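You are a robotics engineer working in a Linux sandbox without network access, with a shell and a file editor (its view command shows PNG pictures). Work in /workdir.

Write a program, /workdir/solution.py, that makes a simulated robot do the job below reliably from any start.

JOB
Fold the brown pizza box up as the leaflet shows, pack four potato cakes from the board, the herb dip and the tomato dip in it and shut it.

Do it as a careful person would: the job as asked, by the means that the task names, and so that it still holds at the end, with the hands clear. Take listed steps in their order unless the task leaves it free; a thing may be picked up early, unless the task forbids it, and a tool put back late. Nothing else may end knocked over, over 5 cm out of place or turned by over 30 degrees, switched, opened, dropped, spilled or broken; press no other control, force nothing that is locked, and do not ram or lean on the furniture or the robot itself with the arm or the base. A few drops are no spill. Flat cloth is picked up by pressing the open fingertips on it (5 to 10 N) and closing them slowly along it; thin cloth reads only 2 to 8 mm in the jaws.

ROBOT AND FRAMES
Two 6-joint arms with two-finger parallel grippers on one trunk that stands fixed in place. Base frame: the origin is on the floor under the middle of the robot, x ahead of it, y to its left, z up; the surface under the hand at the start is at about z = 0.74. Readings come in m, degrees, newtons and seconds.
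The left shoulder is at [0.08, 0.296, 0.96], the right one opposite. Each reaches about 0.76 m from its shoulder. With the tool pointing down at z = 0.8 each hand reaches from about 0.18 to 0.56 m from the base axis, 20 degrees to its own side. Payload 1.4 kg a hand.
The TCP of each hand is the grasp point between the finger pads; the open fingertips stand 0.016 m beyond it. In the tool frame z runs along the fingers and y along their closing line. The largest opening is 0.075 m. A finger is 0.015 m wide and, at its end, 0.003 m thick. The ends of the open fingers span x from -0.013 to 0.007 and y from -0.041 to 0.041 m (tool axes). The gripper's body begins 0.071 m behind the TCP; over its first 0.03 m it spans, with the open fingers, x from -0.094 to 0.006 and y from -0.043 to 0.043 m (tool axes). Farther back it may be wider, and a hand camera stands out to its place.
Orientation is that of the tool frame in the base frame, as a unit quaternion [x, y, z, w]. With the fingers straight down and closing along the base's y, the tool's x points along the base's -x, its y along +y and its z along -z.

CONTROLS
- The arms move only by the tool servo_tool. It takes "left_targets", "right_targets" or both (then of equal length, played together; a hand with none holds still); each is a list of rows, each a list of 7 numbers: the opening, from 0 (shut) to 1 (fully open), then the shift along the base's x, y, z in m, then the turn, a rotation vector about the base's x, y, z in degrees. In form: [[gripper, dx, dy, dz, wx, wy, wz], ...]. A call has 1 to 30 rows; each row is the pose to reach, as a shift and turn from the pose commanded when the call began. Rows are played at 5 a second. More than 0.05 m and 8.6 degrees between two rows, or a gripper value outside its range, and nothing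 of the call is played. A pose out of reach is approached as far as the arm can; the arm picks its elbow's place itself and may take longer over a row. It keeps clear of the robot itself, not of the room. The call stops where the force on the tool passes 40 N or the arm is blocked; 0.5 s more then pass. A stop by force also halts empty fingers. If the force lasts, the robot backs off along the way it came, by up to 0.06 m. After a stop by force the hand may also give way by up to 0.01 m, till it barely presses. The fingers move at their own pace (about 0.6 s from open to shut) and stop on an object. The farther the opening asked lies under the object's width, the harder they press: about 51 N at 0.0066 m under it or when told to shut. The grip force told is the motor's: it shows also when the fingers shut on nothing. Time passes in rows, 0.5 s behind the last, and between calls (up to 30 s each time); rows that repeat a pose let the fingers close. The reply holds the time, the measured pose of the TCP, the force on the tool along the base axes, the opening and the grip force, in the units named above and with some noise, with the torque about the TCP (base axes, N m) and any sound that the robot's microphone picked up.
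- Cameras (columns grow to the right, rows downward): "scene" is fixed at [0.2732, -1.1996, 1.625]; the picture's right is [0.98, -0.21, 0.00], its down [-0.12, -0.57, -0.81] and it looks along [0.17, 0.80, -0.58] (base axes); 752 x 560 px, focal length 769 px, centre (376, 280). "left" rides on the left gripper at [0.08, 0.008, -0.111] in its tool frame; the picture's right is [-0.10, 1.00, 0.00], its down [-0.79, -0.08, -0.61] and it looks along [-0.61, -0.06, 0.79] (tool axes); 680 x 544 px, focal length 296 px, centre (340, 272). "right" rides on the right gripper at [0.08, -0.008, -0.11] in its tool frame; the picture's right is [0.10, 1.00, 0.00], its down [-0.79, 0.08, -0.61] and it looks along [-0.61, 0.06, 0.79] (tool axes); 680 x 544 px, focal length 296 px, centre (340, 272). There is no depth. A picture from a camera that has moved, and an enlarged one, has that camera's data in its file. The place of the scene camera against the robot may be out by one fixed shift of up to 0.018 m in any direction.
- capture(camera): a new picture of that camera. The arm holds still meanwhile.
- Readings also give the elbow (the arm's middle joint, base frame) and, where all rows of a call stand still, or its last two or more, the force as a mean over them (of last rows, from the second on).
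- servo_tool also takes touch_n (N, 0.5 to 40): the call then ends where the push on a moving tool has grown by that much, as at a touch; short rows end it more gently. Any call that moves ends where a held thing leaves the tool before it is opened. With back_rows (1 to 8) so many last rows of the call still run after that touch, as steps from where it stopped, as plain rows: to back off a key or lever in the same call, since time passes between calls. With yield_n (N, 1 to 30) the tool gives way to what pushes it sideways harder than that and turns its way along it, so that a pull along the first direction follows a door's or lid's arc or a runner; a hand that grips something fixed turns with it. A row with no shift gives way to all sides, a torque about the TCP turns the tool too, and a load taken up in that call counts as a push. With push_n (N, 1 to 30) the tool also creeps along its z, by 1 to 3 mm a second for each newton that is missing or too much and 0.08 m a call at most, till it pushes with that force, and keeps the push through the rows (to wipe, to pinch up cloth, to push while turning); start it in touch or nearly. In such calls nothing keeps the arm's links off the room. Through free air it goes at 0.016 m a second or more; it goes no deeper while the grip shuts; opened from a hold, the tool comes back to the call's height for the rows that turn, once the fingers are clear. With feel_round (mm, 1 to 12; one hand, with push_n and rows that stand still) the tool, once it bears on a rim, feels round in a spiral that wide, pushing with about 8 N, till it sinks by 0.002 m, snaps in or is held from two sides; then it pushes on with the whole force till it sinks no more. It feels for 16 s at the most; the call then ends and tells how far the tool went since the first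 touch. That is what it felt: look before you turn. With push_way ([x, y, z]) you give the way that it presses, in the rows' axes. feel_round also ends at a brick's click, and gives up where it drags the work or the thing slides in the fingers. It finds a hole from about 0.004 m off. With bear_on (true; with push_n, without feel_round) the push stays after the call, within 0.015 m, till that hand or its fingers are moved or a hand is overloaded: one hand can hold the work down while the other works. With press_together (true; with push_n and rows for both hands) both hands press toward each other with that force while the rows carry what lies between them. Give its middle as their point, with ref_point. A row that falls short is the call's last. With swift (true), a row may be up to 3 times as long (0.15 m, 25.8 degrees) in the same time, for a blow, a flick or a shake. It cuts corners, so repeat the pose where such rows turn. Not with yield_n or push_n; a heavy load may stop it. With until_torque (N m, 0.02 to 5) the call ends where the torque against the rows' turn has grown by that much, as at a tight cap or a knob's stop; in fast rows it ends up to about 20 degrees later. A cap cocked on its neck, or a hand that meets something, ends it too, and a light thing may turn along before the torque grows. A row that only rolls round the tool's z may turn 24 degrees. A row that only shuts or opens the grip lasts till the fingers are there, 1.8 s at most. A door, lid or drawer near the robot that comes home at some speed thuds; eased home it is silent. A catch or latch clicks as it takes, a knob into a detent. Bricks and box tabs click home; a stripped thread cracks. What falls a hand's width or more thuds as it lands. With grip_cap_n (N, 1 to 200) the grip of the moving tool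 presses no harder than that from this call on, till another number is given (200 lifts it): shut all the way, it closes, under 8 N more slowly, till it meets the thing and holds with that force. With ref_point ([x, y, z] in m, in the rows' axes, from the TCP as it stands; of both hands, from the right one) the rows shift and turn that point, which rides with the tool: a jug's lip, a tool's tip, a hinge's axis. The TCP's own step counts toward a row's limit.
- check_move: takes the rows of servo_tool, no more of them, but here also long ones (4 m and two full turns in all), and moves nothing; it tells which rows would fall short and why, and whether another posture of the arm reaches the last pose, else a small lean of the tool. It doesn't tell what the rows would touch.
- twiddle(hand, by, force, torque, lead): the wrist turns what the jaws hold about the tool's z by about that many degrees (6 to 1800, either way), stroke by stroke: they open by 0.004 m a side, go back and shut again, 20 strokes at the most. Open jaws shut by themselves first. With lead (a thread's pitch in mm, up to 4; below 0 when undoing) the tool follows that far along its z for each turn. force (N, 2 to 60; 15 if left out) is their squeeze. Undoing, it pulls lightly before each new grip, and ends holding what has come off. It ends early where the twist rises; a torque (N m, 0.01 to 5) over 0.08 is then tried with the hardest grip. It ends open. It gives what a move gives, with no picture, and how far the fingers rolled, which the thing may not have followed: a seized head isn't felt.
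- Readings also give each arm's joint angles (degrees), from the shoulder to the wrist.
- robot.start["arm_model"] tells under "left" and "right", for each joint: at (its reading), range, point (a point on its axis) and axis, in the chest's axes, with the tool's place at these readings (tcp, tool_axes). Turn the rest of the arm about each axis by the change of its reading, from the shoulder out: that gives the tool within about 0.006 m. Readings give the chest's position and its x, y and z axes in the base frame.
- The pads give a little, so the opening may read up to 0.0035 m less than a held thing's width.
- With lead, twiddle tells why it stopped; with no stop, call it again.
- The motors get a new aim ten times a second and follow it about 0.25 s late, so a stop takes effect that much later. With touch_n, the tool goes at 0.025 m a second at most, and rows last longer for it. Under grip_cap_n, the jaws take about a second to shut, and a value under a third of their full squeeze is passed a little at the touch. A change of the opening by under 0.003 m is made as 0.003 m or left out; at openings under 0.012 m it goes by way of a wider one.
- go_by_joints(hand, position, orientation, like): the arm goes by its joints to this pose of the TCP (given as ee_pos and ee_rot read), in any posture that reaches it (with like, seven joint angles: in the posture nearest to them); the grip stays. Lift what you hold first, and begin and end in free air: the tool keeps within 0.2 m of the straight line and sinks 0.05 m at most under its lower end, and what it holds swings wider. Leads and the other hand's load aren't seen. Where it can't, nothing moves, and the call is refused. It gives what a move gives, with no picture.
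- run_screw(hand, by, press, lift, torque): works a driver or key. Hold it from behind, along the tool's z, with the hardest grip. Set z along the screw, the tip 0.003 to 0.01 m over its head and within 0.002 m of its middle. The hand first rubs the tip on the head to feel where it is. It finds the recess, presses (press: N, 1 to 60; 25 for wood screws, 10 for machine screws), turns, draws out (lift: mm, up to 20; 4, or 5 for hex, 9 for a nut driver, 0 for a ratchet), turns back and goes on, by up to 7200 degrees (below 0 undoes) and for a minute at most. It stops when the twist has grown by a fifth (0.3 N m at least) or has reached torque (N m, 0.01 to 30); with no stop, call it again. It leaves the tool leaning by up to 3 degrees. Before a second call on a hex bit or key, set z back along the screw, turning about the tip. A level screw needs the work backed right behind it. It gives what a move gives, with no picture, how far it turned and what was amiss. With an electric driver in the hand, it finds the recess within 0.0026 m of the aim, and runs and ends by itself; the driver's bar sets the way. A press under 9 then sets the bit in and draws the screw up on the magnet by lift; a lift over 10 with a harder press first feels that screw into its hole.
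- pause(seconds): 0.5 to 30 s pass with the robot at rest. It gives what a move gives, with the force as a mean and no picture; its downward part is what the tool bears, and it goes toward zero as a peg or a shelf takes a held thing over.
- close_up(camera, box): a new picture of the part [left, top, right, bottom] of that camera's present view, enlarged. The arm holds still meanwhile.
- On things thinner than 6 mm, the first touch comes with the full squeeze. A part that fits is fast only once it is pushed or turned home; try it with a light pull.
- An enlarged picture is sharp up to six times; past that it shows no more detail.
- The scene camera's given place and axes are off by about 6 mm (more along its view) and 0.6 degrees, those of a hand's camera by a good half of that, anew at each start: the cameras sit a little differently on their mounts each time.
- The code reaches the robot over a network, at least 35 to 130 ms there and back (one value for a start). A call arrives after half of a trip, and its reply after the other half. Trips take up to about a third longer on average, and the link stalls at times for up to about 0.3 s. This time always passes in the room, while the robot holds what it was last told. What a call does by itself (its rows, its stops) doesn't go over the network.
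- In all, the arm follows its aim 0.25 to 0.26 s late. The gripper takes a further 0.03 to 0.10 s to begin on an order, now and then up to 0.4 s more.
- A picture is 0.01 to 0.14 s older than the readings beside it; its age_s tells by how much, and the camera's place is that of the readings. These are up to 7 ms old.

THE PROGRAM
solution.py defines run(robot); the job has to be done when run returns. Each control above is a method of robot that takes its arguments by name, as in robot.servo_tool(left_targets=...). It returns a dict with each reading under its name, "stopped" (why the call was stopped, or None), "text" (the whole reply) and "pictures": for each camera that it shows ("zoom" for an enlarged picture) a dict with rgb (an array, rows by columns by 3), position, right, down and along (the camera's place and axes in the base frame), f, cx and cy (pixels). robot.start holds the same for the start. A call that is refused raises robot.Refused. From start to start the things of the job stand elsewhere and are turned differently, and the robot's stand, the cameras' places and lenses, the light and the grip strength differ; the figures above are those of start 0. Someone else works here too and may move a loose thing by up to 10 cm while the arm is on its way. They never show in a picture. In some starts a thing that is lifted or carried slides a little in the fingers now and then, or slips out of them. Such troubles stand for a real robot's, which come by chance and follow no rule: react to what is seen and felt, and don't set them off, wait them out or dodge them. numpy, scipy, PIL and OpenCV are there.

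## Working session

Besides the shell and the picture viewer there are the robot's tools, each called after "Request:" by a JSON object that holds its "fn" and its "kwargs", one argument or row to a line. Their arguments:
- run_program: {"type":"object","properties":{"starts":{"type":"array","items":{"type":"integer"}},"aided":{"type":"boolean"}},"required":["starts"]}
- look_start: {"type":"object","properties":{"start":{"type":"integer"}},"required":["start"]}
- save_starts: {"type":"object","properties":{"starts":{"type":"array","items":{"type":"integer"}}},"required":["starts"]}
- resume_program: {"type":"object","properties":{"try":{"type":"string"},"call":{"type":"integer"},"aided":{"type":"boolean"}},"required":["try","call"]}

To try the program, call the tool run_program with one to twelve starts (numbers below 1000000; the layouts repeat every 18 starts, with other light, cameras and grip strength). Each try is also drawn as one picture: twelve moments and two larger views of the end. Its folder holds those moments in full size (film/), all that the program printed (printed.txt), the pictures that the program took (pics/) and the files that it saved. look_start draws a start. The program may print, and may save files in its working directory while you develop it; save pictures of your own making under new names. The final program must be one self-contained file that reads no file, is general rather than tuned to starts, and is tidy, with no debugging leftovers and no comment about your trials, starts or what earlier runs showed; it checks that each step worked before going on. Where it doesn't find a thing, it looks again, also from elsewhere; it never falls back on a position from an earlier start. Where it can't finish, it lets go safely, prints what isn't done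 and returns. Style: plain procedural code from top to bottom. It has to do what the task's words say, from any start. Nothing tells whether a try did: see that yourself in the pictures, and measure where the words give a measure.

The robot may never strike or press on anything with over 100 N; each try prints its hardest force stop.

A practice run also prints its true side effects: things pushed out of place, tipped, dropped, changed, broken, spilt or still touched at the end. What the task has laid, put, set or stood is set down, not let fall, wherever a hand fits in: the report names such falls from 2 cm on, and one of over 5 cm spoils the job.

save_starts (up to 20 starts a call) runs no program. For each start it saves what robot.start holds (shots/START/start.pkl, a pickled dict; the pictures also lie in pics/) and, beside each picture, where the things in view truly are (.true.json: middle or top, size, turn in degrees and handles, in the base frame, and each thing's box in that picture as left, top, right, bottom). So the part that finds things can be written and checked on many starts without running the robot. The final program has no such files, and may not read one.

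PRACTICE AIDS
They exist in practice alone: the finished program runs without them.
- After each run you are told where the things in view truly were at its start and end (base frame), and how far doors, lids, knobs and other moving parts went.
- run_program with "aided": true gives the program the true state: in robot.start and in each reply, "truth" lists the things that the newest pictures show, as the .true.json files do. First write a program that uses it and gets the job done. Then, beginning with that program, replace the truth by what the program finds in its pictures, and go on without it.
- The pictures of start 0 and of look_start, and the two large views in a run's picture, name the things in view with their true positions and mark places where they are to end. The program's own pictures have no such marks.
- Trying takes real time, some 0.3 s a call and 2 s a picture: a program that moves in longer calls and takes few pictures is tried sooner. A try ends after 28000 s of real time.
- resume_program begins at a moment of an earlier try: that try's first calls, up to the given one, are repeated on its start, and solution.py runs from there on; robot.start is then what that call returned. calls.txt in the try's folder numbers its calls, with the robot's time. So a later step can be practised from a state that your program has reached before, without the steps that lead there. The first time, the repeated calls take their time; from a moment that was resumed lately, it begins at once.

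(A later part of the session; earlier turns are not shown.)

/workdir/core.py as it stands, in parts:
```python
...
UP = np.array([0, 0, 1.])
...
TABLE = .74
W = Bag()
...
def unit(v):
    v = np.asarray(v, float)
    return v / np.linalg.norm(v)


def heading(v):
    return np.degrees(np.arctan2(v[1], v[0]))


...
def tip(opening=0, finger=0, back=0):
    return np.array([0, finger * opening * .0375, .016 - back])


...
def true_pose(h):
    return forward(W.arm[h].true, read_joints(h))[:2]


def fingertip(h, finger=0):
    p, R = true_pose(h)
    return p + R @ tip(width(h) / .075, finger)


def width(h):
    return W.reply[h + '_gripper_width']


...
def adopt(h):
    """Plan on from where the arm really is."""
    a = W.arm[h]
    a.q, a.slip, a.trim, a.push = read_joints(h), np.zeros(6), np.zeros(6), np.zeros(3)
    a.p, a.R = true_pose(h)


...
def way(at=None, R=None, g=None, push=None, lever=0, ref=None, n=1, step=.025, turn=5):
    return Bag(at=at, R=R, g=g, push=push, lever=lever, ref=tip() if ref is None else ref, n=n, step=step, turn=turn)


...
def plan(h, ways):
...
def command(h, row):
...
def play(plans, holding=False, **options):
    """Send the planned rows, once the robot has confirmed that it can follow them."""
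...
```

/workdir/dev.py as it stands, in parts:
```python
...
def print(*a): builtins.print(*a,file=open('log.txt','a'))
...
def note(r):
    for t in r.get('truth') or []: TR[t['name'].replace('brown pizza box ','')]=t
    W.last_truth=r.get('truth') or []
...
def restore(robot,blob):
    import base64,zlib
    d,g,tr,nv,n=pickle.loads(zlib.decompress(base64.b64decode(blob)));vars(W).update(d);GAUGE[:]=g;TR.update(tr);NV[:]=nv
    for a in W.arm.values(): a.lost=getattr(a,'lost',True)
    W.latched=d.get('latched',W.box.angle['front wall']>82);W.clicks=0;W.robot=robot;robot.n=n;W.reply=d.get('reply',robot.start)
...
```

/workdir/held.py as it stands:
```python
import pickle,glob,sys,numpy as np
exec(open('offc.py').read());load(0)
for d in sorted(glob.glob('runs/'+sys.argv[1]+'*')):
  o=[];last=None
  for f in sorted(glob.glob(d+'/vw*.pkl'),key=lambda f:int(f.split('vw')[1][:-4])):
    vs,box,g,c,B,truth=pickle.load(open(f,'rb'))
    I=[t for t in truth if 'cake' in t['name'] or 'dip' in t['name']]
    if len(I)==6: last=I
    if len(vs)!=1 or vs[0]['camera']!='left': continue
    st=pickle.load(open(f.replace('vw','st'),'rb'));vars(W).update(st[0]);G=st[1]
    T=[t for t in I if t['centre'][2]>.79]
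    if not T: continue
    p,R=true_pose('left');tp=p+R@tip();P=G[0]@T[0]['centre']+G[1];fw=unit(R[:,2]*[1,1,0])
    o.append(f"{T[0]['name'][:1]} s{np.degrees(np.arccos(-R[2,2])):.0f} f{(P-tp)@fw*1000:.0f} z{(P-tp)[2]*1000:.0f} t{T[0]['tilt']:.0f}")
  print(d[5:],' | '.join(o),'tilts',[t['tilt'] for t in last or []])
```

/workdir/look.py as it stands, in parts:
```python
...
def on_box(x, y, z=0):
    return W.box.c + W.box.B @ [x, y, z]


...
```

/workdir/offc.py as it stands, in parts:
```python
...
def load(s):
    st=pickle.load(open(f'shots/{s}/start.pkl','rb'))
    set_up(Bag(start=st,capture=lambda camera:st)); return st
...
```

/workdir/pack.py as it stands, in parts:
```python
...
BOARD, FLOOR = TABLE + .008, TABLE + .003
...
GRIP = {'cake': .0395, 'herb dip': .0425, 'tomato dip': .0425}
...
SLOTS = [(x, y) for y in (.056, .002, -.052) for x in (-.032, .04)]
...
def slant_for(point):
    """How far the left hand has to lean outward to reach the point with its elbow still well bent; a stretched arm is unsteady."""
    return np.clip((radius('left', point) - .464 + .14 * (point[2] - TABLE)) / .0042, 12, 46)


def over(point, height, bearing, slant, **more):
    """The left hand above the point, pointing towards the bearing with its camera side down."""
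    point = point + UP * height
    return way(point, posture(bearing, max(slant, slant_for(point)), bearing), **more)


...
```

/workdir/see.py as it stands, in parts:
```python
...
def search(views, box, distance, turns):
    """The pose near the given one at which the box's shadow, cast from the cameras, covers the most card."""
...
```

```bash
cd /workdir && cat mk.sh e0.py e18.py; ls runs/130_start46/st11*.pkl; cat look.py
```

```text
#!/bin/bash
# mk.sh driver.py [state.pkl ...]
cat core.py see.py look.py fold.py front.py lid.py pack.py main.py dev.py "$1" > solution.py
shift
if [ -n "$1" ]; then python -c "
import zlib,base64,sys;print('BLOB=%r'%[base64.b64encode(zlib.compress(open(f,'rb').read())).decode() for f in sys.argv[1:]])" "$@" >> solution.py; fi
cat >> solution.py <<'Y'
_run=run
def run(robot):
    try: _run(Spy(robot))
    except Failed as e: say('FAILED',e)
Y
python -c "import ast;ast.parse(open('solution.py').read())"
HIDE+=['ear','wall top','inner']
_pk=pack
def pack():
    HIDE.extend(['wall','side','wing','flap'])
    try: _pk()
    finally: del HIDE[-4:]
STEPS[5]=('packing',pack)
_pr=press_rim
def press_rim(x):
    t=W.reply['clock']
    _pr(x)
    print('rim%.0fs'%(W.reply['clock']-t))
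HIDE+=['ear','wall top','inner','side','wing']
_cl=close_lid;_mv=move
def close_lid():
    global move
    def mv(h,*w,**k):
        _mv(h,*w,**k)
        b=TR.get('brown pizza box');W.robot.r.capture(camera='right') if 0 else 0
        LOUD[0]=1;rp('m',h);LOUD[0]=0
    move=mv
    try: _cl()
    finally: move=_mv
_pick=pick;_fs=food_seen
def food_seen(*a):
    k=LOUD[0];LOUD[0]=0;_fs(*a);LOUD[0]=k
def pick(*a):
    LOUD[0]=1
    try: _pick(*a)
    finally: LOUD[0]=0
runs/130_start46/st1105.pkl
runs/130_start46/st1126.pkl
runs/130_start46/st1147.pkl
runs/130_start46/st1178.pkl
runs/130_start46/st1190.pkl


# ---------------------------------------------------------------- looking round

DOWN = tool(-UP, np.array([0, 1., 0]))
PARKED = {'left': np.array([.3, .36, .94]), 'right': np.array([.24, -.55, .94])}
# Fingertip x, y, z, then the bearing that the fingers lean towards, their lean and the hand's roll.
SURVEY = {
    'left': [(.42, .15, .86, -90, 20, 0), (.34, -.05, .86, -45, 40, -45), (.3, -.12, .88, -90, 40, 45), (.38, -.15, .88, 0, 40, -45),
             (.34, -.05, .86, 0, 40, -135), (.42, -.08, .88, -90, 20, -135), (.34, 0, .87, -135, 40, -90), (.36, .1, .88, 0, 0, -70),
             (.47, .1, .88, -20, 10, 0), (.42, .12, .86, -45, 40, -45)],
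    'right': [(.38, -.5, .86, 90, 20, -45), (.38, -.5, .88, 45, 40, 45), (.4, -.4, .86, -45, 30, 90), (.3, -.15, .9, -45, 40, 135), (.4, -.2, .87, 0, 0, 70),
              (.38, -.35, .86, 180, 20, 0), (.4, -.3, .86, 0, 30, -45), (.32, -.08, .86, 0, 0, -45), (.38, -.2, .87, 90, 35, -90)]}


def posture(bearing, tilt, roll):
    return rot(np.cross(rot(UP, bearing)[:, 0], UP), tilt) @ rot(UP, roll) @ DOWN


def on_box(x, y, z=0):
    return W.box.c + W.box.B @ [x, y, z]


def upright(h, point, roll=0, easy=.44):
    """The hand rolled so far from the arm's own direction, and upright unless it has to lean forward to reach the point."""
    offset = (point - W.arm[h].foot)[:2]
    return posture(heading(offset), np.clip((np.linalg.norm(offset) - easy) / .0035, 0, 38), heading(offset) + roll)


def rise(h, height):
    """Lift the hand till both fingertips are this far above the table, leaning it outward if the wrist needs that."""
    a = W.arm[h]
    lowest = min((a.p + a.R @ tip(a.g, finger))[2] for finger in (-1, 1))
    if lowest < TABLE + height - .005:
        goal = a.p + a.R @ tip() + UP * (TABLE + height - lowest)
        turns = (rot(np.cross(goal - a.foot, UP), outward) @ a.R for outward in range(0, 60, 4))
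        move(h, way(goal, next((R for R in turns if room(h, goal, R) > 1), a.R), push=0 * UP))


def park(h):
    if np.linalg.norm(W.arm[h].p - PARKED[h]) > .05:
        rise(h, .1)
        travel(h, PARKED[h], posture(0, 0, -50 if h == 'right' else 0), 0)


def look_down(h, over, facing, height=.13):
    """A view from about above this point, the camera facing that way."""
    foot = W.arm[h].foot * [1, 1, 0]
    offset = (over + facing * .08 - foot) * [1, 1, 0]
    point = foot + unit(offset) * np.clip(np.linalg.norm(offset), .22, .52) + UP * (TABLE + height)
    rise(h, .08)
    travel(h, point, upright(h, point, np.clip(wrap(heading(facing) - heading(offset)), -108, 108), .42), 0)
    return develop(take_view(h))


def observe(y=0, worked=(), h='right', far=False):
    """Look at the box from two sides, about this far along it, and update its pose and the worked creases' angles."""
    expected = W.box
    for distance, turn, height, lost in ((.04, 9, .13, False), (.15, 39, .15, False), (.15, 39, .13, False), (.06, 15, .18, True), (.15, 39, .14, False))[far:]:
        if lost:
            for hand in HANDS:
                park(hand)
            W.box = search([develop(take_view('scene'))], expected, .25, np.arange(-150, 151, 5))
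        way_on = 1 if y > .1 or h == 'left' else -1
        stations = [(on_box(0, y - .12 * way_on), W.box.B[:, 1] * way_on), (on_box(.09, y), -W.box.B[:, 0])]
        stations.sort(key=lambda station: station[1] @ W.arm[h].R[:, 0])
        found = fit_box([look_down(h, *station, height) for station in stations], W.box, worked, distance, turn)
        W.box = reshaped(found.box, {**W.box.angle, **found.angles})
        seen(found, found.angles)  #DEV
        if found.sure:
            return
    raise Failed('the box is not seen in the shape it should have')


def survey():
    """Look at the flat blank from all round: this calibrates the arms and finds the blank and the table's edge."""
    for attempt in range(3):
        views = []
        for h in HANDS:
            park(h)
        before = take_view('scene')
        for h in HANDS:
            for x, y, z, *turn in SURVEY[h]:
                travel(h, np.array([x, y, z]), posture(*turn), 0)
                views.append(take_view(h))
            park(h)
        after = take_view('scene')
        W.gain = {camera: table_colour([v for v in views + [after] if v.camera == camera]) for camera in (*HANDS, 'scene')}
        rough = search([develop(v) for v in views], new_box(.47, -.2, 180), .2, np.arange(-75, 76, 5))
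        first, last = (search([develop(v)], rough, .14, np.arange(-30, 31, 2)) for v in (before, after))
        undisturbed = np.linalg.norm(first.c - last.c) < .009 and abs(first.yaw - last.yaw) < 3
        W.box = calibrate(views, rough) if undisturbed else None
        if W.box:
            W.edge = table_edge(views)
            return
    raise Failed('the flat box is not found')
```

```bash
cd /workdir && cat > e19.py <<'E'
MODE=0
def cake(t):
    note(W.reply);p,R=true_pose('left');tp=p+R@tip();fw=unit(R[:,2]*[1,1,0])
    I=[x for x in W.last_truth if 'cake' in x['name']]
    if not I: print(t,'none');return
    T=min(I,key=lambda x:np.linalg.norm(GAUGE[0]@x['centre']+GAUGE[1]-tp));P=GAUGE[0]@T['centre']+GAUGE[1]
    print(t,f"{W.reply['clock']:.1f} tip",(tp*1000).round(),f"s{np.degrees(np.arccos(-R[2,2])):.0f} f{(P-tp)@fw*1000:.1f} l{(P-tp)@R[:,1]*1000:.1f} z{(P-tp)[2]*1000:.1f} t{T['tilt']:.0f} w{width('left')*1000:.1f} g{W.reply['left_finger_force']}",T['size'])
def run(robot):
    restore(robot,BLOB[0]);W.reply=robot.start
    adopt('left');a=W.arm['left'];a.g=GRIP['cake']/.075
    a.sent=command('left',Bag(p=a.p,R=a.R,q=a.q,g=a.g,push=np.zeros(3),point=a.p))
    cake('start')
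    at=fingertip('left')-UP*.007;pb=heading(-a.R[:,0]);ps=np.degrees(np.arccos(-a.R[2,2]));print(at,pb,ps)
    slot=SLOTS[4];target,place_bearing=on_box(*slot,FLOOR-TABLE),heading(W.box.B[:,1])+18
    pb=heading(a.R[:,2])
    rows=plan('left',[over(at,.08,pb,ps,step=.018),over(target,.08,place_bearing,max(slant_for(target),ps-16)),way(n=2)])
    print(len(rows),pb,place_bearing)
    k=3 if MODE==0 else 30
    for i in range(0,len(rows),k):
        try: play({'left':rows[i:i+k]},True)
        except Hitch as e: print('H',e)
        cake(i+k)
    for i in range(6):
        W.reply=W.robot.pause(seconds=1);cake('p')
E
./mk.sh e19.py runs/130_start46/st1147.pkl
```

```text
(no output)
```

Request:
{"fn": "resume_program", "kwargs": {
  "try": "130_start46",
  "call": 1165,
  "aided": true
}}

```text
start 46: the program ran to its end; ended at 1800 s after 18 calls; force stops 0; side effects: potato cake is still touched; picture: runs/131_start46/film.png
truly, at the start (base frame, m): brown pizza box middle [0.489, -0.244, 0.741], turned 161.0 degrees; potato cake middle [0.381, 0.143, 0.758], turned 165.0 degrees; brown pizza box inside top [0.488, -0.245, 0.743], turned 161.0 degrees; potato cake middle [0.444, 0.085, 0.758], turned 95.0 degrees; potato cake middle [0.506, 0.146, 0.758], turned -45.0 degrees; potato cake middle [0.443, 0.205, 0.758], turned 25.0 degrees; herb dip middle [0.381, 0.019, 0.761], turned 135.0 degrees; tomato dip middle [0.319, 0.08, 0.761], turned 135.0 degrees; brown pizza box right side middle [0.373, -0.205, 0.741], turned to 0.0 degrees (shut 90.0, open 0.0); board middle [0.412, 0.112, 0.744], turned 135.0 degrees; brown pizza box right front ear middle [0.414, -0.084, 0.741], turned to -0.0 degrees (shut 90.0, open 0.0); brown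 pizza box right back ear middle [0.333, -0.325, 0.741], turned to 0.0 degrees (shut 90.0, open 0.0); brown pizza box front wall middle [0.529, -0.123, 0.741], turned to -0.0 degrees (shut 90.0, open 0.0); brown pizza box wall top middle [0.539, -0.096, 0.741], turned to -0.0 degrees (shut 90.0, open 0.0); brown pizza box inner wall middle [0.548, -0.069, 0.741], turned to 0.0 degrees (shut 90.0, open 0.0); brown pizza box back wall middle [0.448, -0.364, 0.741], turned to -0.0 degrees (shut 90.0, open 0.0)
truly, at the end (base frame, m): brown pizza box middle [0.329, -0.153, 0.741], turned -179.0 degrees; potato cake middle [0.291, -0.209, 0.753], turned 122.0 degrees; brown pizza box inside top [0.329, -0.155, 0.743], turned -179.0 degrees; potato cake middle [0.36, -0.153, 0.753], turned -30.0 degrees; potato cake middle [0.349, -0.103, 0.815], turned 54.0 degrees; potato cake middle [0.506, 0.146, 0.758], turned -45.0 degrees; herb dip middle [0.291, -0.156, 0.756], turned 107.0 degrees; tomato dip middle [0.365, -0.209, 0.756], turned 105.0 degrees; brown pizza box wall top middle [0.327, -0.055, 0.793], turned to 87.3 degrees (shut 90.0, open 0.0); brown pizza box inner wall middle [0.327, -0.059, 0.768], turned to 91.9 degrees (shut 90.0, open 0.0); brown pizza box front wall middle [0.326, -0.052, 0.767], turned to 89.4 degrees (shut 90.0, open 0.0); brown pizza box left front ear middle [0.394, -0.054, 0.767], turned to 89.6 degrees (shut 90.0, open 0.0); brown pizza box left side middle [0.426, -0.151, 0.767], turned to 89.1 degrees (shut 90.0, open 0.0); brown pizza box right front ear middle [0.259, -0.056, 0.767], turned to 89.6 degrees (shut 90.0, open 0.0); brown pizza box lid flap middle [0.336, -0.468, 0.887], turned to 49.7 degrees (shut 90.0, open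 0.0); brown pizza box right side middle [0.232, -0.156, 0.767], turned to 90.2 degrees (shut 90.0, open 0.0)
truly, parts that move: brown pizza box right side turns from 90 (shut) to 0 (open) degrees: 0 at the start, 0 to 98.3 on the way, 90.2 at the end; brown pizza box right front ear turns from 90 (shut) to 0 (open) degrees: -0 at the start, -0.9 to 162.9 on the way, 89.6 at the end; brown pizza box right back ear turns from 90 (shut) to 0 (open) degrees: 0 at the start, -0.8 to 162.4 on the way, 88.4 at the end; brown pizza box front wall turns from 90 (shut) to 0 (open) degrees: -0 at the start, -1 to 90.6 on the way, 89.4 at the end; brown pizza box wall top turns from 90 (shut) to 0 (open) degrees: -0 at the start, -0 to 88.1 on the way, 87.3 at the end; brown pizza box inner wall turns from 90 (shut) to 0 (open) degrees: 0 at the start, -1.1 to 122 on the way, 91.9 at the end; brown pizza box back wall turns from 90 (shut) to 0 (open) degrees: -0 at the start, -0.5 to 90.5 on the way, 31.5 at the end; brown pizza box left side turns from 90 (shut) to 0 (open) degrees: 0 at the start, 0 to 148.2 on the way, 89.1 at the end
```

```bash
cd /workdir; cat runs/131_start46/log.txt | cut -c1-200
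```

```text
start 1782.0 tip [442.  78. 754.] s12 f-0.3 l-1.3 z3.8 t0 w43.4 g3.1 [0.05, 0.05, 0.021]
[0.442 0.078 0.747] -30.986480790381115 12.161366088314974
16 -32.832315378722065 -71.2587897025409
3 1783.5 tip [439.  80. 785.] s11 f-1.2 l-1.9 z2.8 t1 w43.4 g3.1 [0.05, 0.05, 0.021]
6 1785.1 tip [424.  57. 811.] s10 f-0.8 l-1.9 z3.8 t2 w43.7 g18.2 [0.05, 0.05, 0.021]
9 1786.5 tip [396.  -5. 813.] s11 f0.3 l-1.6 z2.7 t1 w40.9 g6.1 [0.05, 0.05, 0.021]
12 1787.9 tip [369. -68. 813.] s11 f0.8 l-1.1 z3.2 t1 w40.9 g6.2 [0.05, 0.05, 0.021]
15 1789.3 tip [ 347. -108.  812.] s11 f0.9 l-0.5 z3.1 t1 w40.9 g5.7 [0.05, 0.05, 0.021]
18 1790.3 tip [ 346. -107.  812.] s11 f1.2 l-1.2 z3.2 t1 w40.9 g5.7 [0.05, 0.05, 0.021]
p 1792.0 tip [ 346. -107.  812.] s11 f1.1 l-1.2 z3.2 t1 w40.9 g5.9 [0.05, 0.05, 0.021]
p 1793.6 tip [ 346. -107.  812.] s11 f0.9 l-1.3 z3.2 t1 w40.9 g6.1 [0.05, 0.05, 0.021]
p 1795.2 tip [ 346. -107.  812.] s11 f0.9 l-1.3 z3.2 t1 w40.9 g6.0 [0.05, 0.05, 0.021]
p 1796.9 tip [ 347. -108.  812.] s11 f0.8 l-1.3 z3.2 t1 w40.9 g6.2 [0.05, 0.05, 0.021]
p 1798.5 tip [ 347. -108.  812.] s11 f0.7 l-1.3 z3.2 t1 w40.9 g6.0 [0.05, 0.05, 0.021]
p 1800.2 tip [ 347. -108.  812.] s11 f1.0 l-0.4 z3.2 t1 w40.9 g5.2 [0.05, 0.05, 0.021]
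```

```bash
cd /workdir && cat > held2.py <<'E'
import pickle,glob,sys,re,numpy as np
exec(open('offc.py').read());load(0)
for d in sorted(sum([glob.glob('runs/'+a+'_*') for a in sys.argv[1:]],[])):
  o=[];L=open(d+'/log.txt').read().split('\n')
  for i,l in enumerate(L):
    m=re.match(r'g([cth])([\d.]+)/([\d.]+)',l)
    if not m: continue
    n=next((x for x in L[i+1:i+4] if ' see' in x or 'HITCH' in x),'')
    k=re.search(r'see(\d+)',n)
    if not k: o.append(l.strip()+'>DROP');continue
    r=pickle.load(open(f'{d}/st{k[1]}.pkl','rb'))[0]['reply']
    w=r['left_gripper_width']*1000
    o.append(f"{m[1]}{m[2]}/{m[3]}"+(f">{w:.1f}/{r['left_finger_force']}" if abs(w-float(m[2]))>.45 else ''))
  print(d[5:],' '.join(o))
E
python held2.py 122 126 130
```

```text
122_start21 c44.6/2.4 c43.4/3.0 c42.1/3.8 h45.0/6.9 c43.5/2.9 t44.6/6.2
122_start22 gt44.9/6.4>DROP h44.6/3.6 t44.9/5.9 gc39.6/5.6>DROP c41.3/3.3 c42.0/2.9 c40.6/4.7 c40.8/4.3
122_start23 c40.9/3.0 h44.5/6.0 c43.2/2.2 t44.5/6.5 c42.1/2.9 c42.1/3.3
122_start25 h44.5/6.4 t44.8/5.5 gc39.8/4.9>DROP gc39.9/4.6>DROP
122_start28 t44.6/6.7 c40.0/4.6 c42.1/3.6 h44.8/7.3 c43.6/2.0 c43.6/2.7
122_start30 t44.8/4.7 h45.0/5.8 c43.8/2.9 c43.5/3.3 c44.2/2.3 c42.5/4.0
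122_start33 
126_start18 h44.9/6.1 t44.5/4.7 gc43.3/2.7>DROP c42.1/3.6 c40.6/4.9 c43.3/3.3 c42.5/3.9>41.7/4.4
126_start19 c43.7/3.0 c43.3/2.9 c42.1/3.3 c42.3/3.8 h44.9/6.4 t44.7/4.4
126_start24 c43.2/2.0 c42.1/2.9 c42.1/3.1 c42.1/2.6 h44.8/6.9 t44.3/6.1
126_start26 c42.1/3.1 c42.1/2.9>40.3/4.8 c41.0/3.5 c41.8/2.8 h44.6/6.0 t44.6/5.9
126_start27 c44.7/2.2 c43.4/3.1 c42.1/3.5 c43.7/2.8 h45.0/6.6 t44.7/4.6
126_start29 t44.7/6.4 h44.7/7.2 c41.8/2.6 c43.5/2.7 c41.8/2.9 c41.8/3.1
126_start31 c42.4/3.6 c41.8/3.0 c42.1/4.0 c41.3/4.6 h44.8/7.0 t45.1/7.6
126_start35 c40.3/4.7 c42.1/3.3 c38.7/5.2 c43.4/2.1 h44.5/7.4 t44.7/7.3
130_start38 c42.0/3.5 c40.3/4.4 t44.4/6.6 c43.4/2.7>42.0/4.5 c42.5/3.5 h44.9/6.6
130_start40 t44.9/6.4 h44.5/2.6 c42.0/4.1 c41.4/4.0 c42.2/3.4 c42.4/3.9
130_start43 t44.9/6.2 h44.7/3.8 c43.5/2.4 c42.3/3.2 c42.3/3.3 c42.3/3.1
130_start45 c42.5/3.5 c42.2/4.0 c42.2/4.0 c41.0/5.1 h44.9/7.1 t44.6/5.2
130_start46 t44.8/7.0 c43.4/3.1 c42.3/4.0 h44.5/6.8 gc43.4/3.4>DROP c43.7/3.3
130_start47 t44.7/7.4 h44.9/7.4 c41.4/4.0 c41.4/4.6 c42.0/3.1 c41.8/3.5
130_start48 t44.8/5.3 h44.8/5.5 c43.9/3.5 c43.5/3.4 c43.5/2.7 c41.0/5.4
130_start50 c42.0/2.9 c40.3/4.1 c41.8/2.4 t44.5/3.3 c41.8/2.3 h44.5/3.4
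130_start52 c42.0/3.4 c43.4/2.5 c43.1/2.7 c42.2/3.4 h44.8/6.8 t44.5/4.5
130_start53 c43.5/2.6 c42.1/2.4 c38.6/6.5 c43.2/2.9 h44.4/6.5 t44.6/6.1
```

```bash
cd /workdir && sed -i 's/^MODE=0/MODE=1/' e19.py && ./mk.sh e19.py runs/130_start46/st1147.pkl
```

```text
(no output)
```

Request:
{"fn": "resume_program", "kwargs": {
  "try": "130_start46",
  "call": 1165,
  "aided": true
}}

```text
start 46: the program ran to its end; ended at 1796 s after 8 calls; force stops 0; side effects: potato cake is still touched; picture: runs/132_start46/film.png
truly, at the start (base frame, m): brown pizza box middle [0.489, -0.244, 0.741], turned 161.0 degrees; potato cake middle [0.381, 0.143, 0.758], turned 165.0 degrees; brown pizza box inside top [0.488, -0.245, 0.743], turned 161.0 degrees; potato cake middle [0.444, 0.085, 0.758], turned 95.0 degrees; potato cake middle [0.506, 0.146, 0.758], turned -45.0 degrees; potato cake middle [0.443, 0.205, 0.758], turned 25.0 degrees; herb dip middle [0.381, 0.019, 0.761], turned 135.0 degrees; tomato dip middle [0.319, 0.08, 0.761], turned 135.0 degrees; brown pizza box right side middle [0.373, -0.205, 0.741], turned to 0.0 degrees (shut 90.0, open 0.0); board middle [0.412, 0.112, 0.744], turned 135.0 degrees; brown pizza box right front ear middle [0.414, -0.084, 0.741], turned to -0.0 degrees (shut 90.0, open 0.0); brown pizza box right back ear middle [0.333, -0.325, 0.741], turned to 0.0 degrees (shut 90.0, open 0.0); brown pizza box front wall middle [0.529, -0.123, 0.741], turned to -0.0 degrees (shut 90.0, open 0.0); brown pizza box wall top middle [0.539, -0.096, 0.741], turned to -0.0 degrees (shut 90.0, open 0.0); brown pizza box inner wall middle [0.548, -0.069, 0.741], turned to 0.0 degrees (shut 90.0, open 0.0);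 brown pizza box back wall middle [0.448, -0.364, 0.741], turned to -0.0 degrees (shut 90.0, open 0.0)
truly, at the end (base frame, m): brown pizza box middle [0.329, -0.153, 0.741], turned -179.0 degrees; potato cake middle [0.291, -0.209, 0.753], turned 122.0 degrees; brown pizza box inside top [0.329, -0.155, 0.743], turned -179.0 degrees; potato cake middle [0.36, -0.153, 0.753], turned -30.0 degrees; potato cake middle [0.349, -0.103, 0.816], turned 54.0 degrees; potato cake middle [0.506, 0.146, 0.758], turned -45.0 degrees; herb dip middle [0.291, -0.156, 0.756], turned 107.0 degrees; tomato dip middle [0.365, -0.209, 0.756], turned 105.0 degrees; brown pizza box wall top middle [0.327, -0.055, 0.793], turned to 87.3 degrees (shut 90.0, open 0.0); brown pizza box inner wall middle [0.327, -0.059, 0.768], turned to 91.9 degrees (shut 90.0, open 0.0); brown pizza box front wall middle [0.326, -0.052, 0.767], turned to 89.4 degrees (shut 90.0, open 0.0); brown pizza box left side middle [0.426, -0.151, 0.767], turned to 89.1 degrees (shut 90.0, open 0.0); brown pizza box lid flap middle [0.336, -0.468, 0.887], turned to 49.7 degrees (shut 90.0, open 0.0); brown pizza box right side middle [0.232, -0.156, 0.767], turned to 90.2 degrees (shut 90.0, open 0.0); brown pizza box left back ear middle [0.399, -0.252, 0.767], turned to 87.0 degrees (shut 90.0, open 0.0); brown pizza box right back ear middle [0.263, -0.254, 0.767], turned to 88.4 degrees (shut 90.0, open 0.0)
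truly, parts that move: brown pizza box right side turns from 90 (shut) to 0 (open) degrees: 0 at the start, 0 to 90.2 on the way, 90.2 at the end; brown pizza box right front ear turns from 90 (shut) to 0 (open) degrees: -0 at the start, -0 to -0 on the way, -0 at the end; brown pizza box right back ear turns from 90 (shut) to 0 (open) degrees: 0 at the start, 0 to 88.4 on the way, 88.4 at the end; brown pizza box front wall turns from 90 (shut) to 0 (open) degrees: -0 at the start, -0 to 89.4 on the way, 89.4 at the end; brown pizza box wall top turns from 90 (shut) to 0 (open) degrees: -0 at the start, -0 to 87.3 on the way, 87.3 at the end; brown pizza box inner wall turns from 90 (shut) to 0 (open) degrees: 0 at the start, 0 to 91.9 on the way, 91.9 at the end; brown pizza box back wall turns from 90 (shut) to 0 (open) degrees: -0 at the start, -0 to -0 on the way, -0 at the end; brown pizza box lid flap turns from 90 (shut) to 0 (open) degrees: 49.7 at the start, 49.7 to 49.7 on the way, 49.7 at the end
```

```bash
cd /workdir; cat runs/132_start46/log.txt | cut -c1-200
```

```text
start 1782.0 tip [442.  78. 754.] s12 f-0.3 l-1.3 z3.8 t0 w43.4 g3.1 [0.05, 0.05, 0.021]
[0.442 0.078 0.747] -30.986480790381115 12.161366088314974
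16 -32.832315378722065 -71.2587897025409
30 1786.1 tip [ 347. -108.  813.] s11 f0.8 l-0.9 z3.1 t1 w43.4 g3.6 [0.05, 0.05, 0.021]
p 1787.7 tip [ 347. -108.  813.] s11 f0.0 l-0.5 z3.1 t2 w43.4 g3.1 [0.05, 0.05, 0.021]
p 1789.3 tip [ 347. -108.  813.] s11 f0.9 l-0.9 z3.0 t2 w43.4 g3.1 [0.05, 0.05, 0.021]
p 1791.0 tip [ 347. -108.  813.] s11 f0.8 l-0.8 z3.0 t1 w43.4 g3.5 [0.05, 0.05, 0.021]
p 1792.6 tip [ 347. -108.  813.] s11 f0.7 l-0.8 z3.0 t1 w43.4 g2.9 [0.05, 0.05, 0.021]
p 1794.3 tip [ 347. -108.  813.] s11 f0.6 l-0.9 z3.0 t1 w43.4 g3.3 [0.05, 0.05, 0.021]
p 1795.9 tip [ 347. -108.  813.] s11 f0.5 l-0.8 z3.0 t1 w43.4 g3.0 [0.05, 0.05, 0.021]
```

```bash
cd /workdir && python held.py 126 | cut -c1-300; python held.py 122 | cut -c1-300
```

```text
126_start18 h s28 f2 z9 t3 | t s18 f1 z8 t3 | p s18 f-1 z4 t3 | p s12 f-1 z5 t0 | p s12 f-1 z5 t0 | p s12 f-1 z5 t0 tilts [0, 0, 0, 0, 0, 0]
126_start19 p s28 f1 z3 t2 | p s18 f1 z3 t3 | p s18 f0 z3 t3 | p s12 f0 z3 t0 | h s20 f-7 z2 t11 | t s22 f-5 z2 t11 tilts [0, 0, 0, 0, 0, 0]
126_start24 p s29 f1 z6 t2 | p s20 f1 z5 t2 | p s20 f0 z5 t3 | p s12 f-1 z4 t1 | h s12 f-5 z4 t5 | t s12 f-5 z3 t8 tilts [0, 0, 0, 0, 0, 0]
126_start26 p s29 f-0 z5 t2 | p s19 f1 z-0 t2 | p s19 f-0 z3 t3 | p s12 f-1 z2 t1 | h s14 f-3 z4 t9 | t s17 f-4 z2 t10 tilts [0, 0, 0, 0, 0, 0]
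126_start27 p s32 f-0 z3 t3 | p s24 f-1 z3 t2 | p s20 f-2 z4 t2 | p s12 f-1 z6 t0 | h s12 f-10 z2 t8 | t s19 f-6 z0 t10 tilts [0, 0, 0, 0, 0, 0]
126_start29 t s33 f-3 z5 t3 | h s23 f1 z8 t2 | p s23 f-2 z4 t3 | p s14 f-6 z-1 t9 | p s30 f-12 z-0 t12 | p s34 f-14 z-0 t12 tilts [0, 0, 0, 90, 0, 0]
126_start31 p s28 f-1 z6 t3 | p s18 f-2 z4 t3 | p s18 f-2 z4 t3 | p s12 f-3 z1 t1 | h s15 f-6 z3 t10 | t s22 f-3 z4 t9 tilts [0, 0, 0, 0, 0, 0]
126_start35 p s28 f-1 z6 t3 | p s18 f-1 z5 t3 | p s18 f-4 z5 t3 | p s12 f-2 z5 t0 | h s12 f-2 z8 t0 | t s12 f-6 z4 t8 tilts [0, 0, 0, 0, 0, 0]
122_start21 p s28 f-2 z5 t3 | p s18 f-3 z2 t3 | p s18 f-2 z5 t3 | h s12 f-1 z6 t0 | p s12 f-1 z4 t0 | t s14 f-3 z4 t9 tilts [0, 0, 0, 0, 0, 0]
122_start22 h s32 f-4 z6 t3 | t s22 f-5 z6 t3 | p s21 f-2 z6 t2 | p s12 f-5 z6 t0 | p s12 f-5 z2 t6 | p s16 f-8 z0 t10 tilts [0, 0, 0, 0, 0, 0]
122_start23 p s29 f-1 z5 t3 | h s19 f1 z1 t3 | p s19 f-1 z3 t3 | t s12 f-2 z8 t0 | p s12 f-2 z2 t0 | p s12 f-3 z4 t3 tilts [0, 0, 0, 0, 0, 0]
122_start25 h s28 f-2 z7 t3 | t s18 f0 z8 t3 tilts [180, 0, 0, 0, 0, 0]
122_start28 t s34 f-0 z8 t3 | p s26 f2 z5 t3 | p s23 f1 z5 t3 | h s14 f0 z5 t2 | p s12 f-1 z4 t0 | p s12 f-0 z4 t1 tilts [0, 0, 0, 0, 0, 0]
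122_start30 t s32 f0 z7 t3 | h s22 f2 z5 t2 | p s21 f-1 z4 t2 | p s12 f-2 z5 t0 | p s12 f-2 z4 t0 | p s11 f-5 z-1 t2 tilts [0, 0, 0, 0, 0, 0]
122_start33  tilts [0, 0, 0, 0, 0, 0]
```

```bash
cd /workdir && cat see.py
```

```text
# ---------------------------------------------------------------- the box as a set of hinged panels

def both_halves(half):
    return half + [(-x, y) for x, y in half[::-1]]


def mirrored(outline, sx=-1, sy=1):
    return [(sx * x, sy * y) for x, y in outline[::sx * sy]]


HALF = .0015
SIDE = [(.0965, -.0985), (.1476, -.0985), (.1476, .0995), (.0965, .0995)]
EAR = [(.100, -.1585), (.136, -.1585), (.146, -.139), (.146, -.098), (.100, -.098)]
WING = [(.092, .161), (.1003, .1627), (.108, .168), (.120, .182), (.135, .208), (.135, .324), (.092, .341)]
# Name: (panel it hangs on, a point of its crease, the way it points when flat, outline). The box's +x is its near side, +y its lid.
PANELS = {
    'base': (None, (0, 0), (0, 0), both_halves([(.0965, -.1015), (.0965, .1015)])),
    'near side': ('base', (.0965, 0), (1, 0), SIDE),
    'far side': ('base', (-.0965, 0), (-1, 0), mirrored(SIDE)),
    'near front ear': ('near side', (0, -.0982), (0, -1), EAR),
    'far front ear': ('far side', (0, -.0982), (0, -1), mirrored(EAR)),
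    'near back ear': ('near side', (0, .0982), (0, 1), mirrored(EAR, 1, -1)),
    'far back ear': ('far side', (0, .0982), (0, 1), mirrored(EAR, -1, -1)),
    'front wall': ('base', (0, -.1015), (0, -1), both_halves([(.098, -.1525), (.098, -.1015)])),
    'wall top': ('front wall', (0, -.1525), (0, -1), both_halves([(.0945, -.1594), (.0945, -.1525)])),
    'inner wall': ('wall top', (0, -.1594), (0, -1), both_halves([(.0915, -.2096), (.0945, -.1594)])),
    'back wall': ('base', (0, .1015), (0, 1), both_halves([(.0965, .1015), (.0965, .155)])),
    'lid': ('back wall', (0, .155), (0, 1), both_halves([(.092, .155), (.092, .347)])),
    'near wing': ('lid', (.092, 0), (1, 0), WING),
    'far wing': ('lid', (-.092, 0), (-1, 0), mirrored(WING)),
    'flap': ('lid', (0, .347), (0, 1), both_halves([(.087, .347), (.075, .390)])),
}
NAMES = list(PANELS)
CORNERS = [np.array([(x, y, z) for x, y in PANELS[n][3] for z in (-HALF, HALF)]) for n in NAMES]


def outline_samples():
    """Points along all panels' edges: panel number, place and outward direction."""
    rows = []
    for i, name in enumerate(NAMES):
        outline = np.array(PANELS[name][3])
        for a, b in zip(outline, np.roll(outline, -1, 0)):
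            length = np.linalg.norm(b - a)
            t, count = (b - a) / length, int((length - .004) / .005) + 1
            for s in (np.arange(count) - (count - 1) / 2) * .005 + length / 2:
                x, y = a + t * s
                on_tab = y < -.209 and .032 < abs(x) < .074
                if length > .008 and not on_tab:
                    rows.append([i, x, y, 0, t[1], -t[0], 0])
    rows = np.array(rows)
    return rows[:, 0].astype(int), rows[:, 1:4], rows[:, 4:7]


SAMPLE_PANEL, SAMPLE_AT, SAMPLE_OUT = outline_samples()


def new_box(x, y, yaw, angles=None):
    return Bag(c=np.array([x, y, TABLE]), yaw=yaw, B=rot(UP, yaw), angle=dict(angles or dict.fromkeys(NAMES[1:], 0)))


def panel_frames(box):
    frames = {'base': (box.B, box.c + UP * HALF)}
    for name in NAMES[1:]:
        parent, pivot, out, _ = PANELS[name]
        Q, pivot, (R, t) = rot([out[1], -out[0], 0], box.angle[name]), np.r_[pivot, 0], frames[parent]
        frames[name] = R @ Q, t + R @ (pivot - Q @ pivot)
    return np.array([R for R, t in frames.values()]), np.array([t for R, t in frames.values()])


def panel_corners(box):
    return [corners @ R.T + t for corners, R, t in zip(CORNERS, *panel_frames(box))]


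# ---------------------------------------------------------------- pictures

GRID = .004
MAP_X, MAP_Y = np.arange(.08, .8, GRID), np.arange(-.85, .5, GRID)
FINGER = np.array([(x, y, z) for x, back, z in ((.012, .008, .022), (-.012, .008, .022), (.012, .028, -.06), (-.05, .028, -.06)) for y in (-.004, back)])
PALM = np.array([(x, y * side, z) for x, y, z in ((.008, .046, -.068), (-.05, .046, -.068), (.008, .04, -.14)) for side in (-1, 1)])


def camera_pose(view, model, mount):
    a = W.arm[view.camera]
    p, R = forward(model, view.q)[:2]
    return p + R @ (a.camera_p + mount[:3]), R @ Rot.from_rotvec(mount[3:]).as_matrix() @ a.camera_R


def project(view, points):
    d = (points - view.p) @ view.R
    return view.centre + view.f * d[..., :2] / np.maximum(d[..., 2:], .02)


def on_plane(view, pixel, z):
    ray = view.R @ np.r_[(pixel - view.centre) / view.f, 1]
    return view.p + ray * (z - view.p[2]) / ray[2]


def fill(shape, polygons):
    mask = np.zeros(shape, np.uint8)
    for points in polygons:
        cv2.fillConvexPoly(mask, cv2.convexHull(np.round((points - .5) * 16).astype(np.int32)), 1, shift=4)
    return mask


def sample(image, pixels):
    return map_coordinates(image, [pixels[..., 1] - .5, pixels[..., 0] - .5], order=1)


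def picture_pose(picture):
    return np.array(picture['position']), Rot.from_matrix(np.column_stack([picture['right'], picture['down'], picture['along']])).as_matrix()


def take_view(camera):
    """A new picture, with its camera's pose as well as that is known and a mask of what the gripper leaves free."""
    picture = W.robot.capture(camera=camera)['pictures'][camera]
    view = Bag(camera=camera, rgb=picture['rgb'], f=picture['f'], centre=np.array([picture['cx'], picture['cy']]))
    view.p, view.R = picture_pose(picture)
    view.free = np.ones(view.rgb.shape[:2], np.float32)
    if camera in HANDS:
        a = W.arm[camera]
        R = view.R @ a.camera_R.T
        p = view.p - R @ a.camera_p
        view.q = inverse(a.told, p, R, read_joints(camera), slack=10)[0] - .08 * a.slip
        gripper = [PALM] + [(FINGER + [0, width(camera) / 2, 0]) * [1, side, 1] for side in (-1, 1)]
        view.free -= fill(view.free.shape, [project(view, points @ R.T + p) for points in gripper])
        view.p, view.R = camera_pose(view, a.true, a.mount)
    return view


def from_above(view, image, z=TABLE, xs=MAP_X, ys=MAP_Y):
    points = np.stack(np.meshgrid(xs, ys, [z], indexing='ij'), -1)[:, :, 0]
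    return sample(image, project(view, points)) * ((points - view.p) @ view.R[:, 2] > .05)


def table_colour(views):
    """Gains that make the table grey: it is the coolest large patch of the work area."""
    colours = np.vstack([np.stack([from_above(v, v.rgb[..., k] * v.free)[MAP_X > .36] for k in range(3)], -1).reshape(-1, 3) for v in views])
    colours = colours[(colours.min(1) > 70) & (colours.max(1) < 250)]
    warmth = (colours[:, 0] - colours[:, 2]) / colours.sum(1)
    grey = np.median(colours[abs(warmth - np.percentile(warmth, 15)) < .01], 0)
    return (grey.mean() / grey).astype(np.float32)


def develop(view):
    """Add the view's warmth, and its evidence for card: 1 card, -1 something else, 0 unknown."""
    rgb = view.rgb.astype(np.float32)
    rgb[..., 0] = np.maximum(rgb[..., 0], (rgb[..., 0] > 247) * (1.8 * rgb[..., 1] - .8 * rgb[..., 2]))  # red burns out first on bright card
    rgb = cv2.GaussianBlur(rgb, (0, 0), .8) * W.gain[view.camera]
    view.light = rgb.mean(-1)
    view.warmth = (rgb[..., 0] - rgb[..., 2]) / (3 * view.light + 20)
    view.green = (rgb[..., 1] - (rgb[..., 0] + rgb[..., 2]) / 2) / (3 * view.light + 20)
    view.card = np.clip((view.warmth - .1) / .025, -1, 1) * np.clip((view.light - 15) / 30, 0, 1) * view.free
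    view.card[view.warmth > .3] = 0
    return view


# ---------------------------------------------------------------- fitting the box to pictures

def search(views, box, distance, turns):
    """The pose near the given one at which the box's shadow, cast from the cameras, covers the most card."""
    best, half, reach = (-np.inf, box), 125, int(distance / GRID)
    centre = (box.c[:2] - [MAP_X[0], MAP_Y[0]]) / GRID
    maps = [cv2.warpAffine(from_above(v, v.card), np.array([[1, 0, half + reach - centre[1]], [0, 1, half + reach - centre[0]]]),
                           (2 * (half + reach) + 1,) * 2) for v in views]
    for turn in turns:
        corners, score = panel_corners(new_box(*box.c[:2], box.yaw + turn, box.angle)), 0
        for view, evidence in zip(views, maps):
            cast = [view.p + (P - view.p) * (view.p[2] - TABLE) / np.maximum(view.p[2] - P[:, 2:], .03) for P in corners]
            shadow = fill((2 * half + 1,) * 2, [(P - box.c)[:, 1::-1] / GRID + half + .5 for P in cast])
            score = score + cv2.matchTemplate(evidence, shadow.astype(np.float32), cv2.TM_CCORR)
        shifts = (np.moveaxis(np.indices(score.shape), 0, -1) - reach) * GRID
        score = score - 1000 * np.linalg.norm(shifts, axis=-1) - abs(turn)
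        k = np.unravel_index(score.argmax(), score.shape)
        if score[k] > best[0]:
            best = score[k], new_box(*(box.c[:2] + shifts[k]), box.yaw + turn, box.angle)
    return best[1]


def silhouette(view, box):
    return fill(view.free.shape, [project(view, P) for P in panel_corners(box)])


def find_edges(view, box, reach):
    """Pair points of the model's silhouette with the nearest edge of the card in the picture."""
    R, t = (v[SAMPLE_PANEL] for v in panel_frames(box))
    P, out, face = (R @ SAMPLE_AT[..., None])[..., 0] + t, (R @ SAMPLE_OUT[..., None])[..., 0], R[:, :, 2]
    middle = project(view, P)
    along = project(view, P + 1e-4 * np.cross(face, out)) - middle
    normal = along[:, ::-1] * [1, -1] / (np.linalg.norm(along, axis=1, keepdims=True) + 1e-12)
    normal *= np.sign(((project(view, P + 1e-4 * out) - middle) * normal).sum(1))[:, None]
    side = np.sign(((project(view, P + 1e-4 * face) - middle) * normal).sum(1)) * HALF
    pixel, depth = project(view, P + face * side[:, None]), (P - view.p) @ view.R[:, 2]
    mask, usable = silhouette(view, box), depth > .05
    for gap in (2 + .002 * view.f / np.maximum(depth, .05), 3 + .005 * view.f / np.maximum(depth, .05)):
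        beyond = pixel + normal * gap[:, None]
        usable &= (sample(mask, beyond) == 0) & (sample(view.free, beyond) == 1)
    i = np.flatnonzero(usable & (sample(view.free, pixel - 4 * normal) == 1))
    steps = np.arange(-reach - 4, reach + 4.1, .5)
    line = pixel[i, None] + normal[i, None] * steps[:, None]
    warmth, free = sample(view.warmth, line), sample(view.free, line)
    inside, outside, slope = warmth[:, :-16], warmth[:, 16:], warmth[:, 6:-10] - warmth[:, 10:-6]
    fits = (inside > .1) & (outside < .11) & (inside - outside > .04) & (free[:, 16:] == 1)
    score = np.where(fits, slope, 0) / (1 + (steps[8:-8] / reach) ** 2)
    k, r = score[:, 1:-1].argmax(1) + 1, np.arange(len(i))
    a, b, c = slope[r, k - 1], slope[r, k], slope[r, k + 1]
    found = steps[8:-8][k] + .25 * np.clip((a - c) / np.minimum(a - 2 * b + c, -1e-6), -2, 2)
    good = score[r, k] > .015
    j = i[good]
    return Bag(panel=SAMPLE_PANEL[j], at=SAMPLE_AT[j] + np.outer(side[j], UP), normal=normal[j], pixel=pixel[j] + normal[j] * found[good, None], tried=SAMPLE_PANEL[i])


def fit(views, box, camera_spread, box_spread, reaches):
    """Adjust the box's pose and crease angles and the cameras, each within its spread, till the silhouettes lie on the card's edges."""
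    def varied(x):
        moved = [Bag(**{**vars(v), 'p': v.p + y[:3], 'R': Rot.from_rotvec(y[3:]).as_matrix() @ v.R}) for v, y in zip(views, x[17:].reshape(-1, 6))]
        return moved, new_box(*(box.c[:2] + x[:2]), box.yaw + x[2], {n: box.angle[n] + d for n, d in zip(NAMES[1:], x[3:])})

    def misses(x):
        moved, trial = varied(x)
        R, t = panel_frames(trial)
        return np.concatenate([((project(v, (R[e.panel] @ e.at[..., None])[..., 0] + t[e.panel]) - e.pixel) * e.normal).sum(1) for v, e in zip(moved, edges)])

    spread = np.r_[box_spread, np.tile(np.repeat(camera_spread, 3), len(views))]
    basis = np.diag(spread)[:, spread > 0]
    u = np.zeros(basis.shape[1])
    for reach in reaches:
        moved, trial = varied(basis @ u)
        edges = [find_edges(v, trial, reach) for v in moved]
        e = misses(basis @ u)
        J = np.column_stack([(misses(basis @ u + 1e-4 * b) - e) / 1e-4 for b in basis.T])
        step = np.zeros(len(u))
        for width_px in np.geomspace(reach, reach / 4, 6):
            weight = 1 / (1 + ((e + J @ step) / width_px) ** 2) ** 2 / 2
            information = J.T @ (J * weight[:, None]) + np.eye(len(u))
            step = -np.linalg.solve(information, J.T @ (weight * e) + u)
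        u += step
    moved, trial = varied(basis @ u)
    return Bag(views=moved, box=trial, covariance=basis @ np.linalg.inv(information) @ basis.T, edges=edges,
               tried=np.concatenate([e.tried for e in edges]), hits=np.concatenate([e.panel for e in edges])[abs(misses(basis @ u)) < 1.5])


def reshaped(box, angles):
    return new_box(*box.c[:2], box.yaw, {**box.angle, **angles})


def scan_angle(views, box, name):
    """The box with the angle of this crease at which its silhouettes cover the most card; the lid takes the back wall along."""
    shapes = [{'back wall': min(a, 86), 'lid': max(0, a - 86)} for a in range(0, 184, 4)] if name == 'lid' else [{name: a} for a in range(-4, 125, 4)]
    return max((reshaped(box, shape) for shape in shapes),
               key=lambda trial: sum(v.card[silhouette(v, trial) > 0].sum() for v in views) - 2 * abs(trial.angle[name] - box.angle[name]))


def fit_box(views, box, worked, distance, turn):
    """The box near the given state, of which the worked creases' angles are only guessed. If it fits badly, the raised ones are doubted too."""
    def refined(start, loose):
        found = fit(views, start, [.0012, .004], np.r_[.01, .01, 3, [15 if name in loose else 2 for name in NAMES[1:]]], (14, 7, 4, 2.5))
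        found.loose, found.share = loose, len(found.hits) / max(1, len(found.tried))
        found.merit = 2 * len(found.hits) - len(found.tried) - sum(abs(found.box.angle[name] - box.angle[name]) for name in loose) / 20
        return found

    placed = search(views, scan_angle(views, box, 'lid') if 'lid' in worked else box, distance, np.arange(-turn, turn + 1, 3))
    best = refined(placed, [*worked, *['back wall'] * ('lid' in worked)])
    for name in [*worked, *(n for n in NAMES[1:] if n not in worked and box.angle[n] > 8)]:
        if name in worked or .3 < best.share < .77:
            scanned = scan_angle(views, best.box if best.share > .77 else reshaped(placed, {n: best.box.angle[n] for n in best.loose}), name)
            other = max((refined(reshaped(scanned, {name: scanned.angle[name] + d}), [*{*best.loose, name}]) for d in (0, -12, 12)), key=lambda f: f.merit)
            best = other if other.merit > best.merit + 30 * (name not in worked) else best
    best.sure = len(best.hits) > 60 and best.share > .7 and all(sum(best.hits == i) + 4 >= .35 * sum(best.tried == i) for i in map(NAMES.index, worked))
    best.angles = {name: best.box.angle[name] for name in best.loose if best.sure}
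    return best


# ---------------------------------------------------------------- the table's edge and the food

FINE_X, FINE_Y = np.arange(.15, .8, .002), np.arange(-.45, .5, .002)


def table_edge(views):
    grey = sum(from_above(v, (abs(v.warmth) < .03) * (v.light > 60) * v.free) for v in views)
    other = sum(from_above(v, (v.warmth > .04) * (v.card < 0) * v.free) for v in views)
    share = ((grey - other) / (grey + other + 1))[:, (MAP_Y > -.7) & (MAP_Y < .3)].mean(1)
    return MAP_X[np.argmax(np.cumsum(-share)[MAP_X < .45])] + GRID


def find_food(view, floor, least_steep=.6):
    """The cakes and dips in the view, taken to stand at this height; a dip is a coloured ring round a white label."""
    r = np.hypot(*np.mgrid[-17:18, -17:18]) * .002
    band = lambda inner, outer: ((r >= inner) & (r < outer)) / ((r >= inner) & (r < outer)).sum()
    disc, ring, found = band(0, .026) - .5 * band(.028, .033), band(.018, .023) - band(0, .014), []
    for kind, colour, height, shape in (('cake', (view.warmth > .28 - view.light / 2300) & (view.green > -.07), .014, disc), ('tomato dip', view.green < -.07, .026, ring),
                                        ('herb dip', (view.green > .05) & (view.warmth > -.03), .026, ring)):
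        score = cv2.filter2D(from_above(view, colour * view.free, floor + height, FINE_X, FINE_Y), -1, shape)
        while score.max() > .55:
            i, j = np.unravel_index(score.argmax(), score.shape)
            near = np.hypot(FINE_X[:, None] - FINE_X[i], FINE_Y - FINE_Y[j]) < .035
            weight = np.maximum(score - .9 * score[i, j], 0) * near
            at = np.array([weight.sum(1) @ FINE_X / weight.sum(), weight.sum(0) @ FINE_Y / weight.sum(), floor])
            steep = unit(view.p - at)[2]
            if steep > least_steep:
                found.append(Bag(kind=kind, at=at, worth=score[i, j] * steep))
            score[near] = 0
    return found


def merge_food(found):
    kept = []
    for item in sorted(found, key=lambda f: -f.worth):
        if all(np.linalg.norm(item.at[:2] - k.at[:2]) > .035 for k in kept):
            kept.append(item)
    return kept


# ---------------------------------------------------------------- calibrating the arms on the flat blank

def camera_from_blank(view, box):
    """Where the camera truly stood against the flat blank, with the covariance of that."""
    seen = search([view], box, .06, np.arange(-12, 13, 3))
    Q = box.B @ seen.B.T
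    view = Bag(**{**vars(view), 'p': box.c + Q @ (view.p - seen.c), 'R': Q @ view.R})
    return fit([view], box, [.03, .1], np.zeros(17), (24, 16, 8, 4, 2.5))


def calibrate(views, box):
    """Find each arm's errors and its camera's mount, and the blank's pose, from views of the flat blank."""
    def misses(u):
        x = u * spread
        Q, centre, out = rot(UP, x[-1]), box.c + np.r_[x[-3:-1], 0], []
        arms = {h: (corrected(W.arm[h].told, y[:11]), y[11:]) for h, y in zip(HANDS, x[:-3].reshape(2, -1))}
        for f in fits:
            p, R = camera_pose(f.view, *arms[f.view.camera])
            out.append(f.whiten @ np.r_[Q.T @ (p - centre) + box.c - f.view.p, rotvec(Q.T @ R @ f.view.R.T)])
        return np.r_[np.ravel(out), u - usual / spread]

    fits = [f for f in (camera_from_blank(v, box) for v in views) if len(f.hits) > max(60, .6 * len(f.tried))]
    for f in fits:
        f.view = f.views[0]
        f.whiten = np.linalg.inv(np.linalg.cholesky(f.covariance[17:, 17:] / 2 + np.diag([.0007] * 3 + [.003] * 3) ** 2))
    spread = np.r_[np.tile([1.5] * 6 + [.009, .005, .003, .006, .008] + [.003] * 3 + [.006] * 3, 2), .05, .05, 10]
    usual = np.r_[np.tile([0, .8] + [0] * 6 + [.002, 0, -.012] + [0] * 6, 2), 0, 0, 0]
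    u = usual / spread
    for limit in (12, 6, np.inf):
        if min(sum(f.view.camera == h for f in fits) for h in HANDS) < 5:
            return None
        u = least_squares(misses, u, loss='soft_l1', f_scale=1.5, max_nfev=12).x
        off = np.linalg.norm(misses(u)[:-len(u)].reshape(-1, 6), axis=1)
        fits = [f for f, e in zip(fits, off) if e < limit]
    x = u * spread
    for h, y in zip(HANDS, x[:-3].reshape(2, -1)):
        a = W.arm[h]
        a.true, a.mount = corrected(a.told, y[:11]), y[11:]
        a.p, a.R = forward(a.true, a.q)[:2]
        print('cal', h[0], y[:6].round(1), (y[6:9] * 1000).round(), np.degrees(y[9:11]).round(1), (y[11:14] * 1000).round(1), len(fits), off.mean().round(1))  #DEV
    for view in views:
        view.p, view.R = camera_pose(view, W.arm[view.camera].true, W.arm[view.camera].mount)
    return new_box(*(box.c[:2] + x[-3:-1]), box.yaw + x[-1])
```

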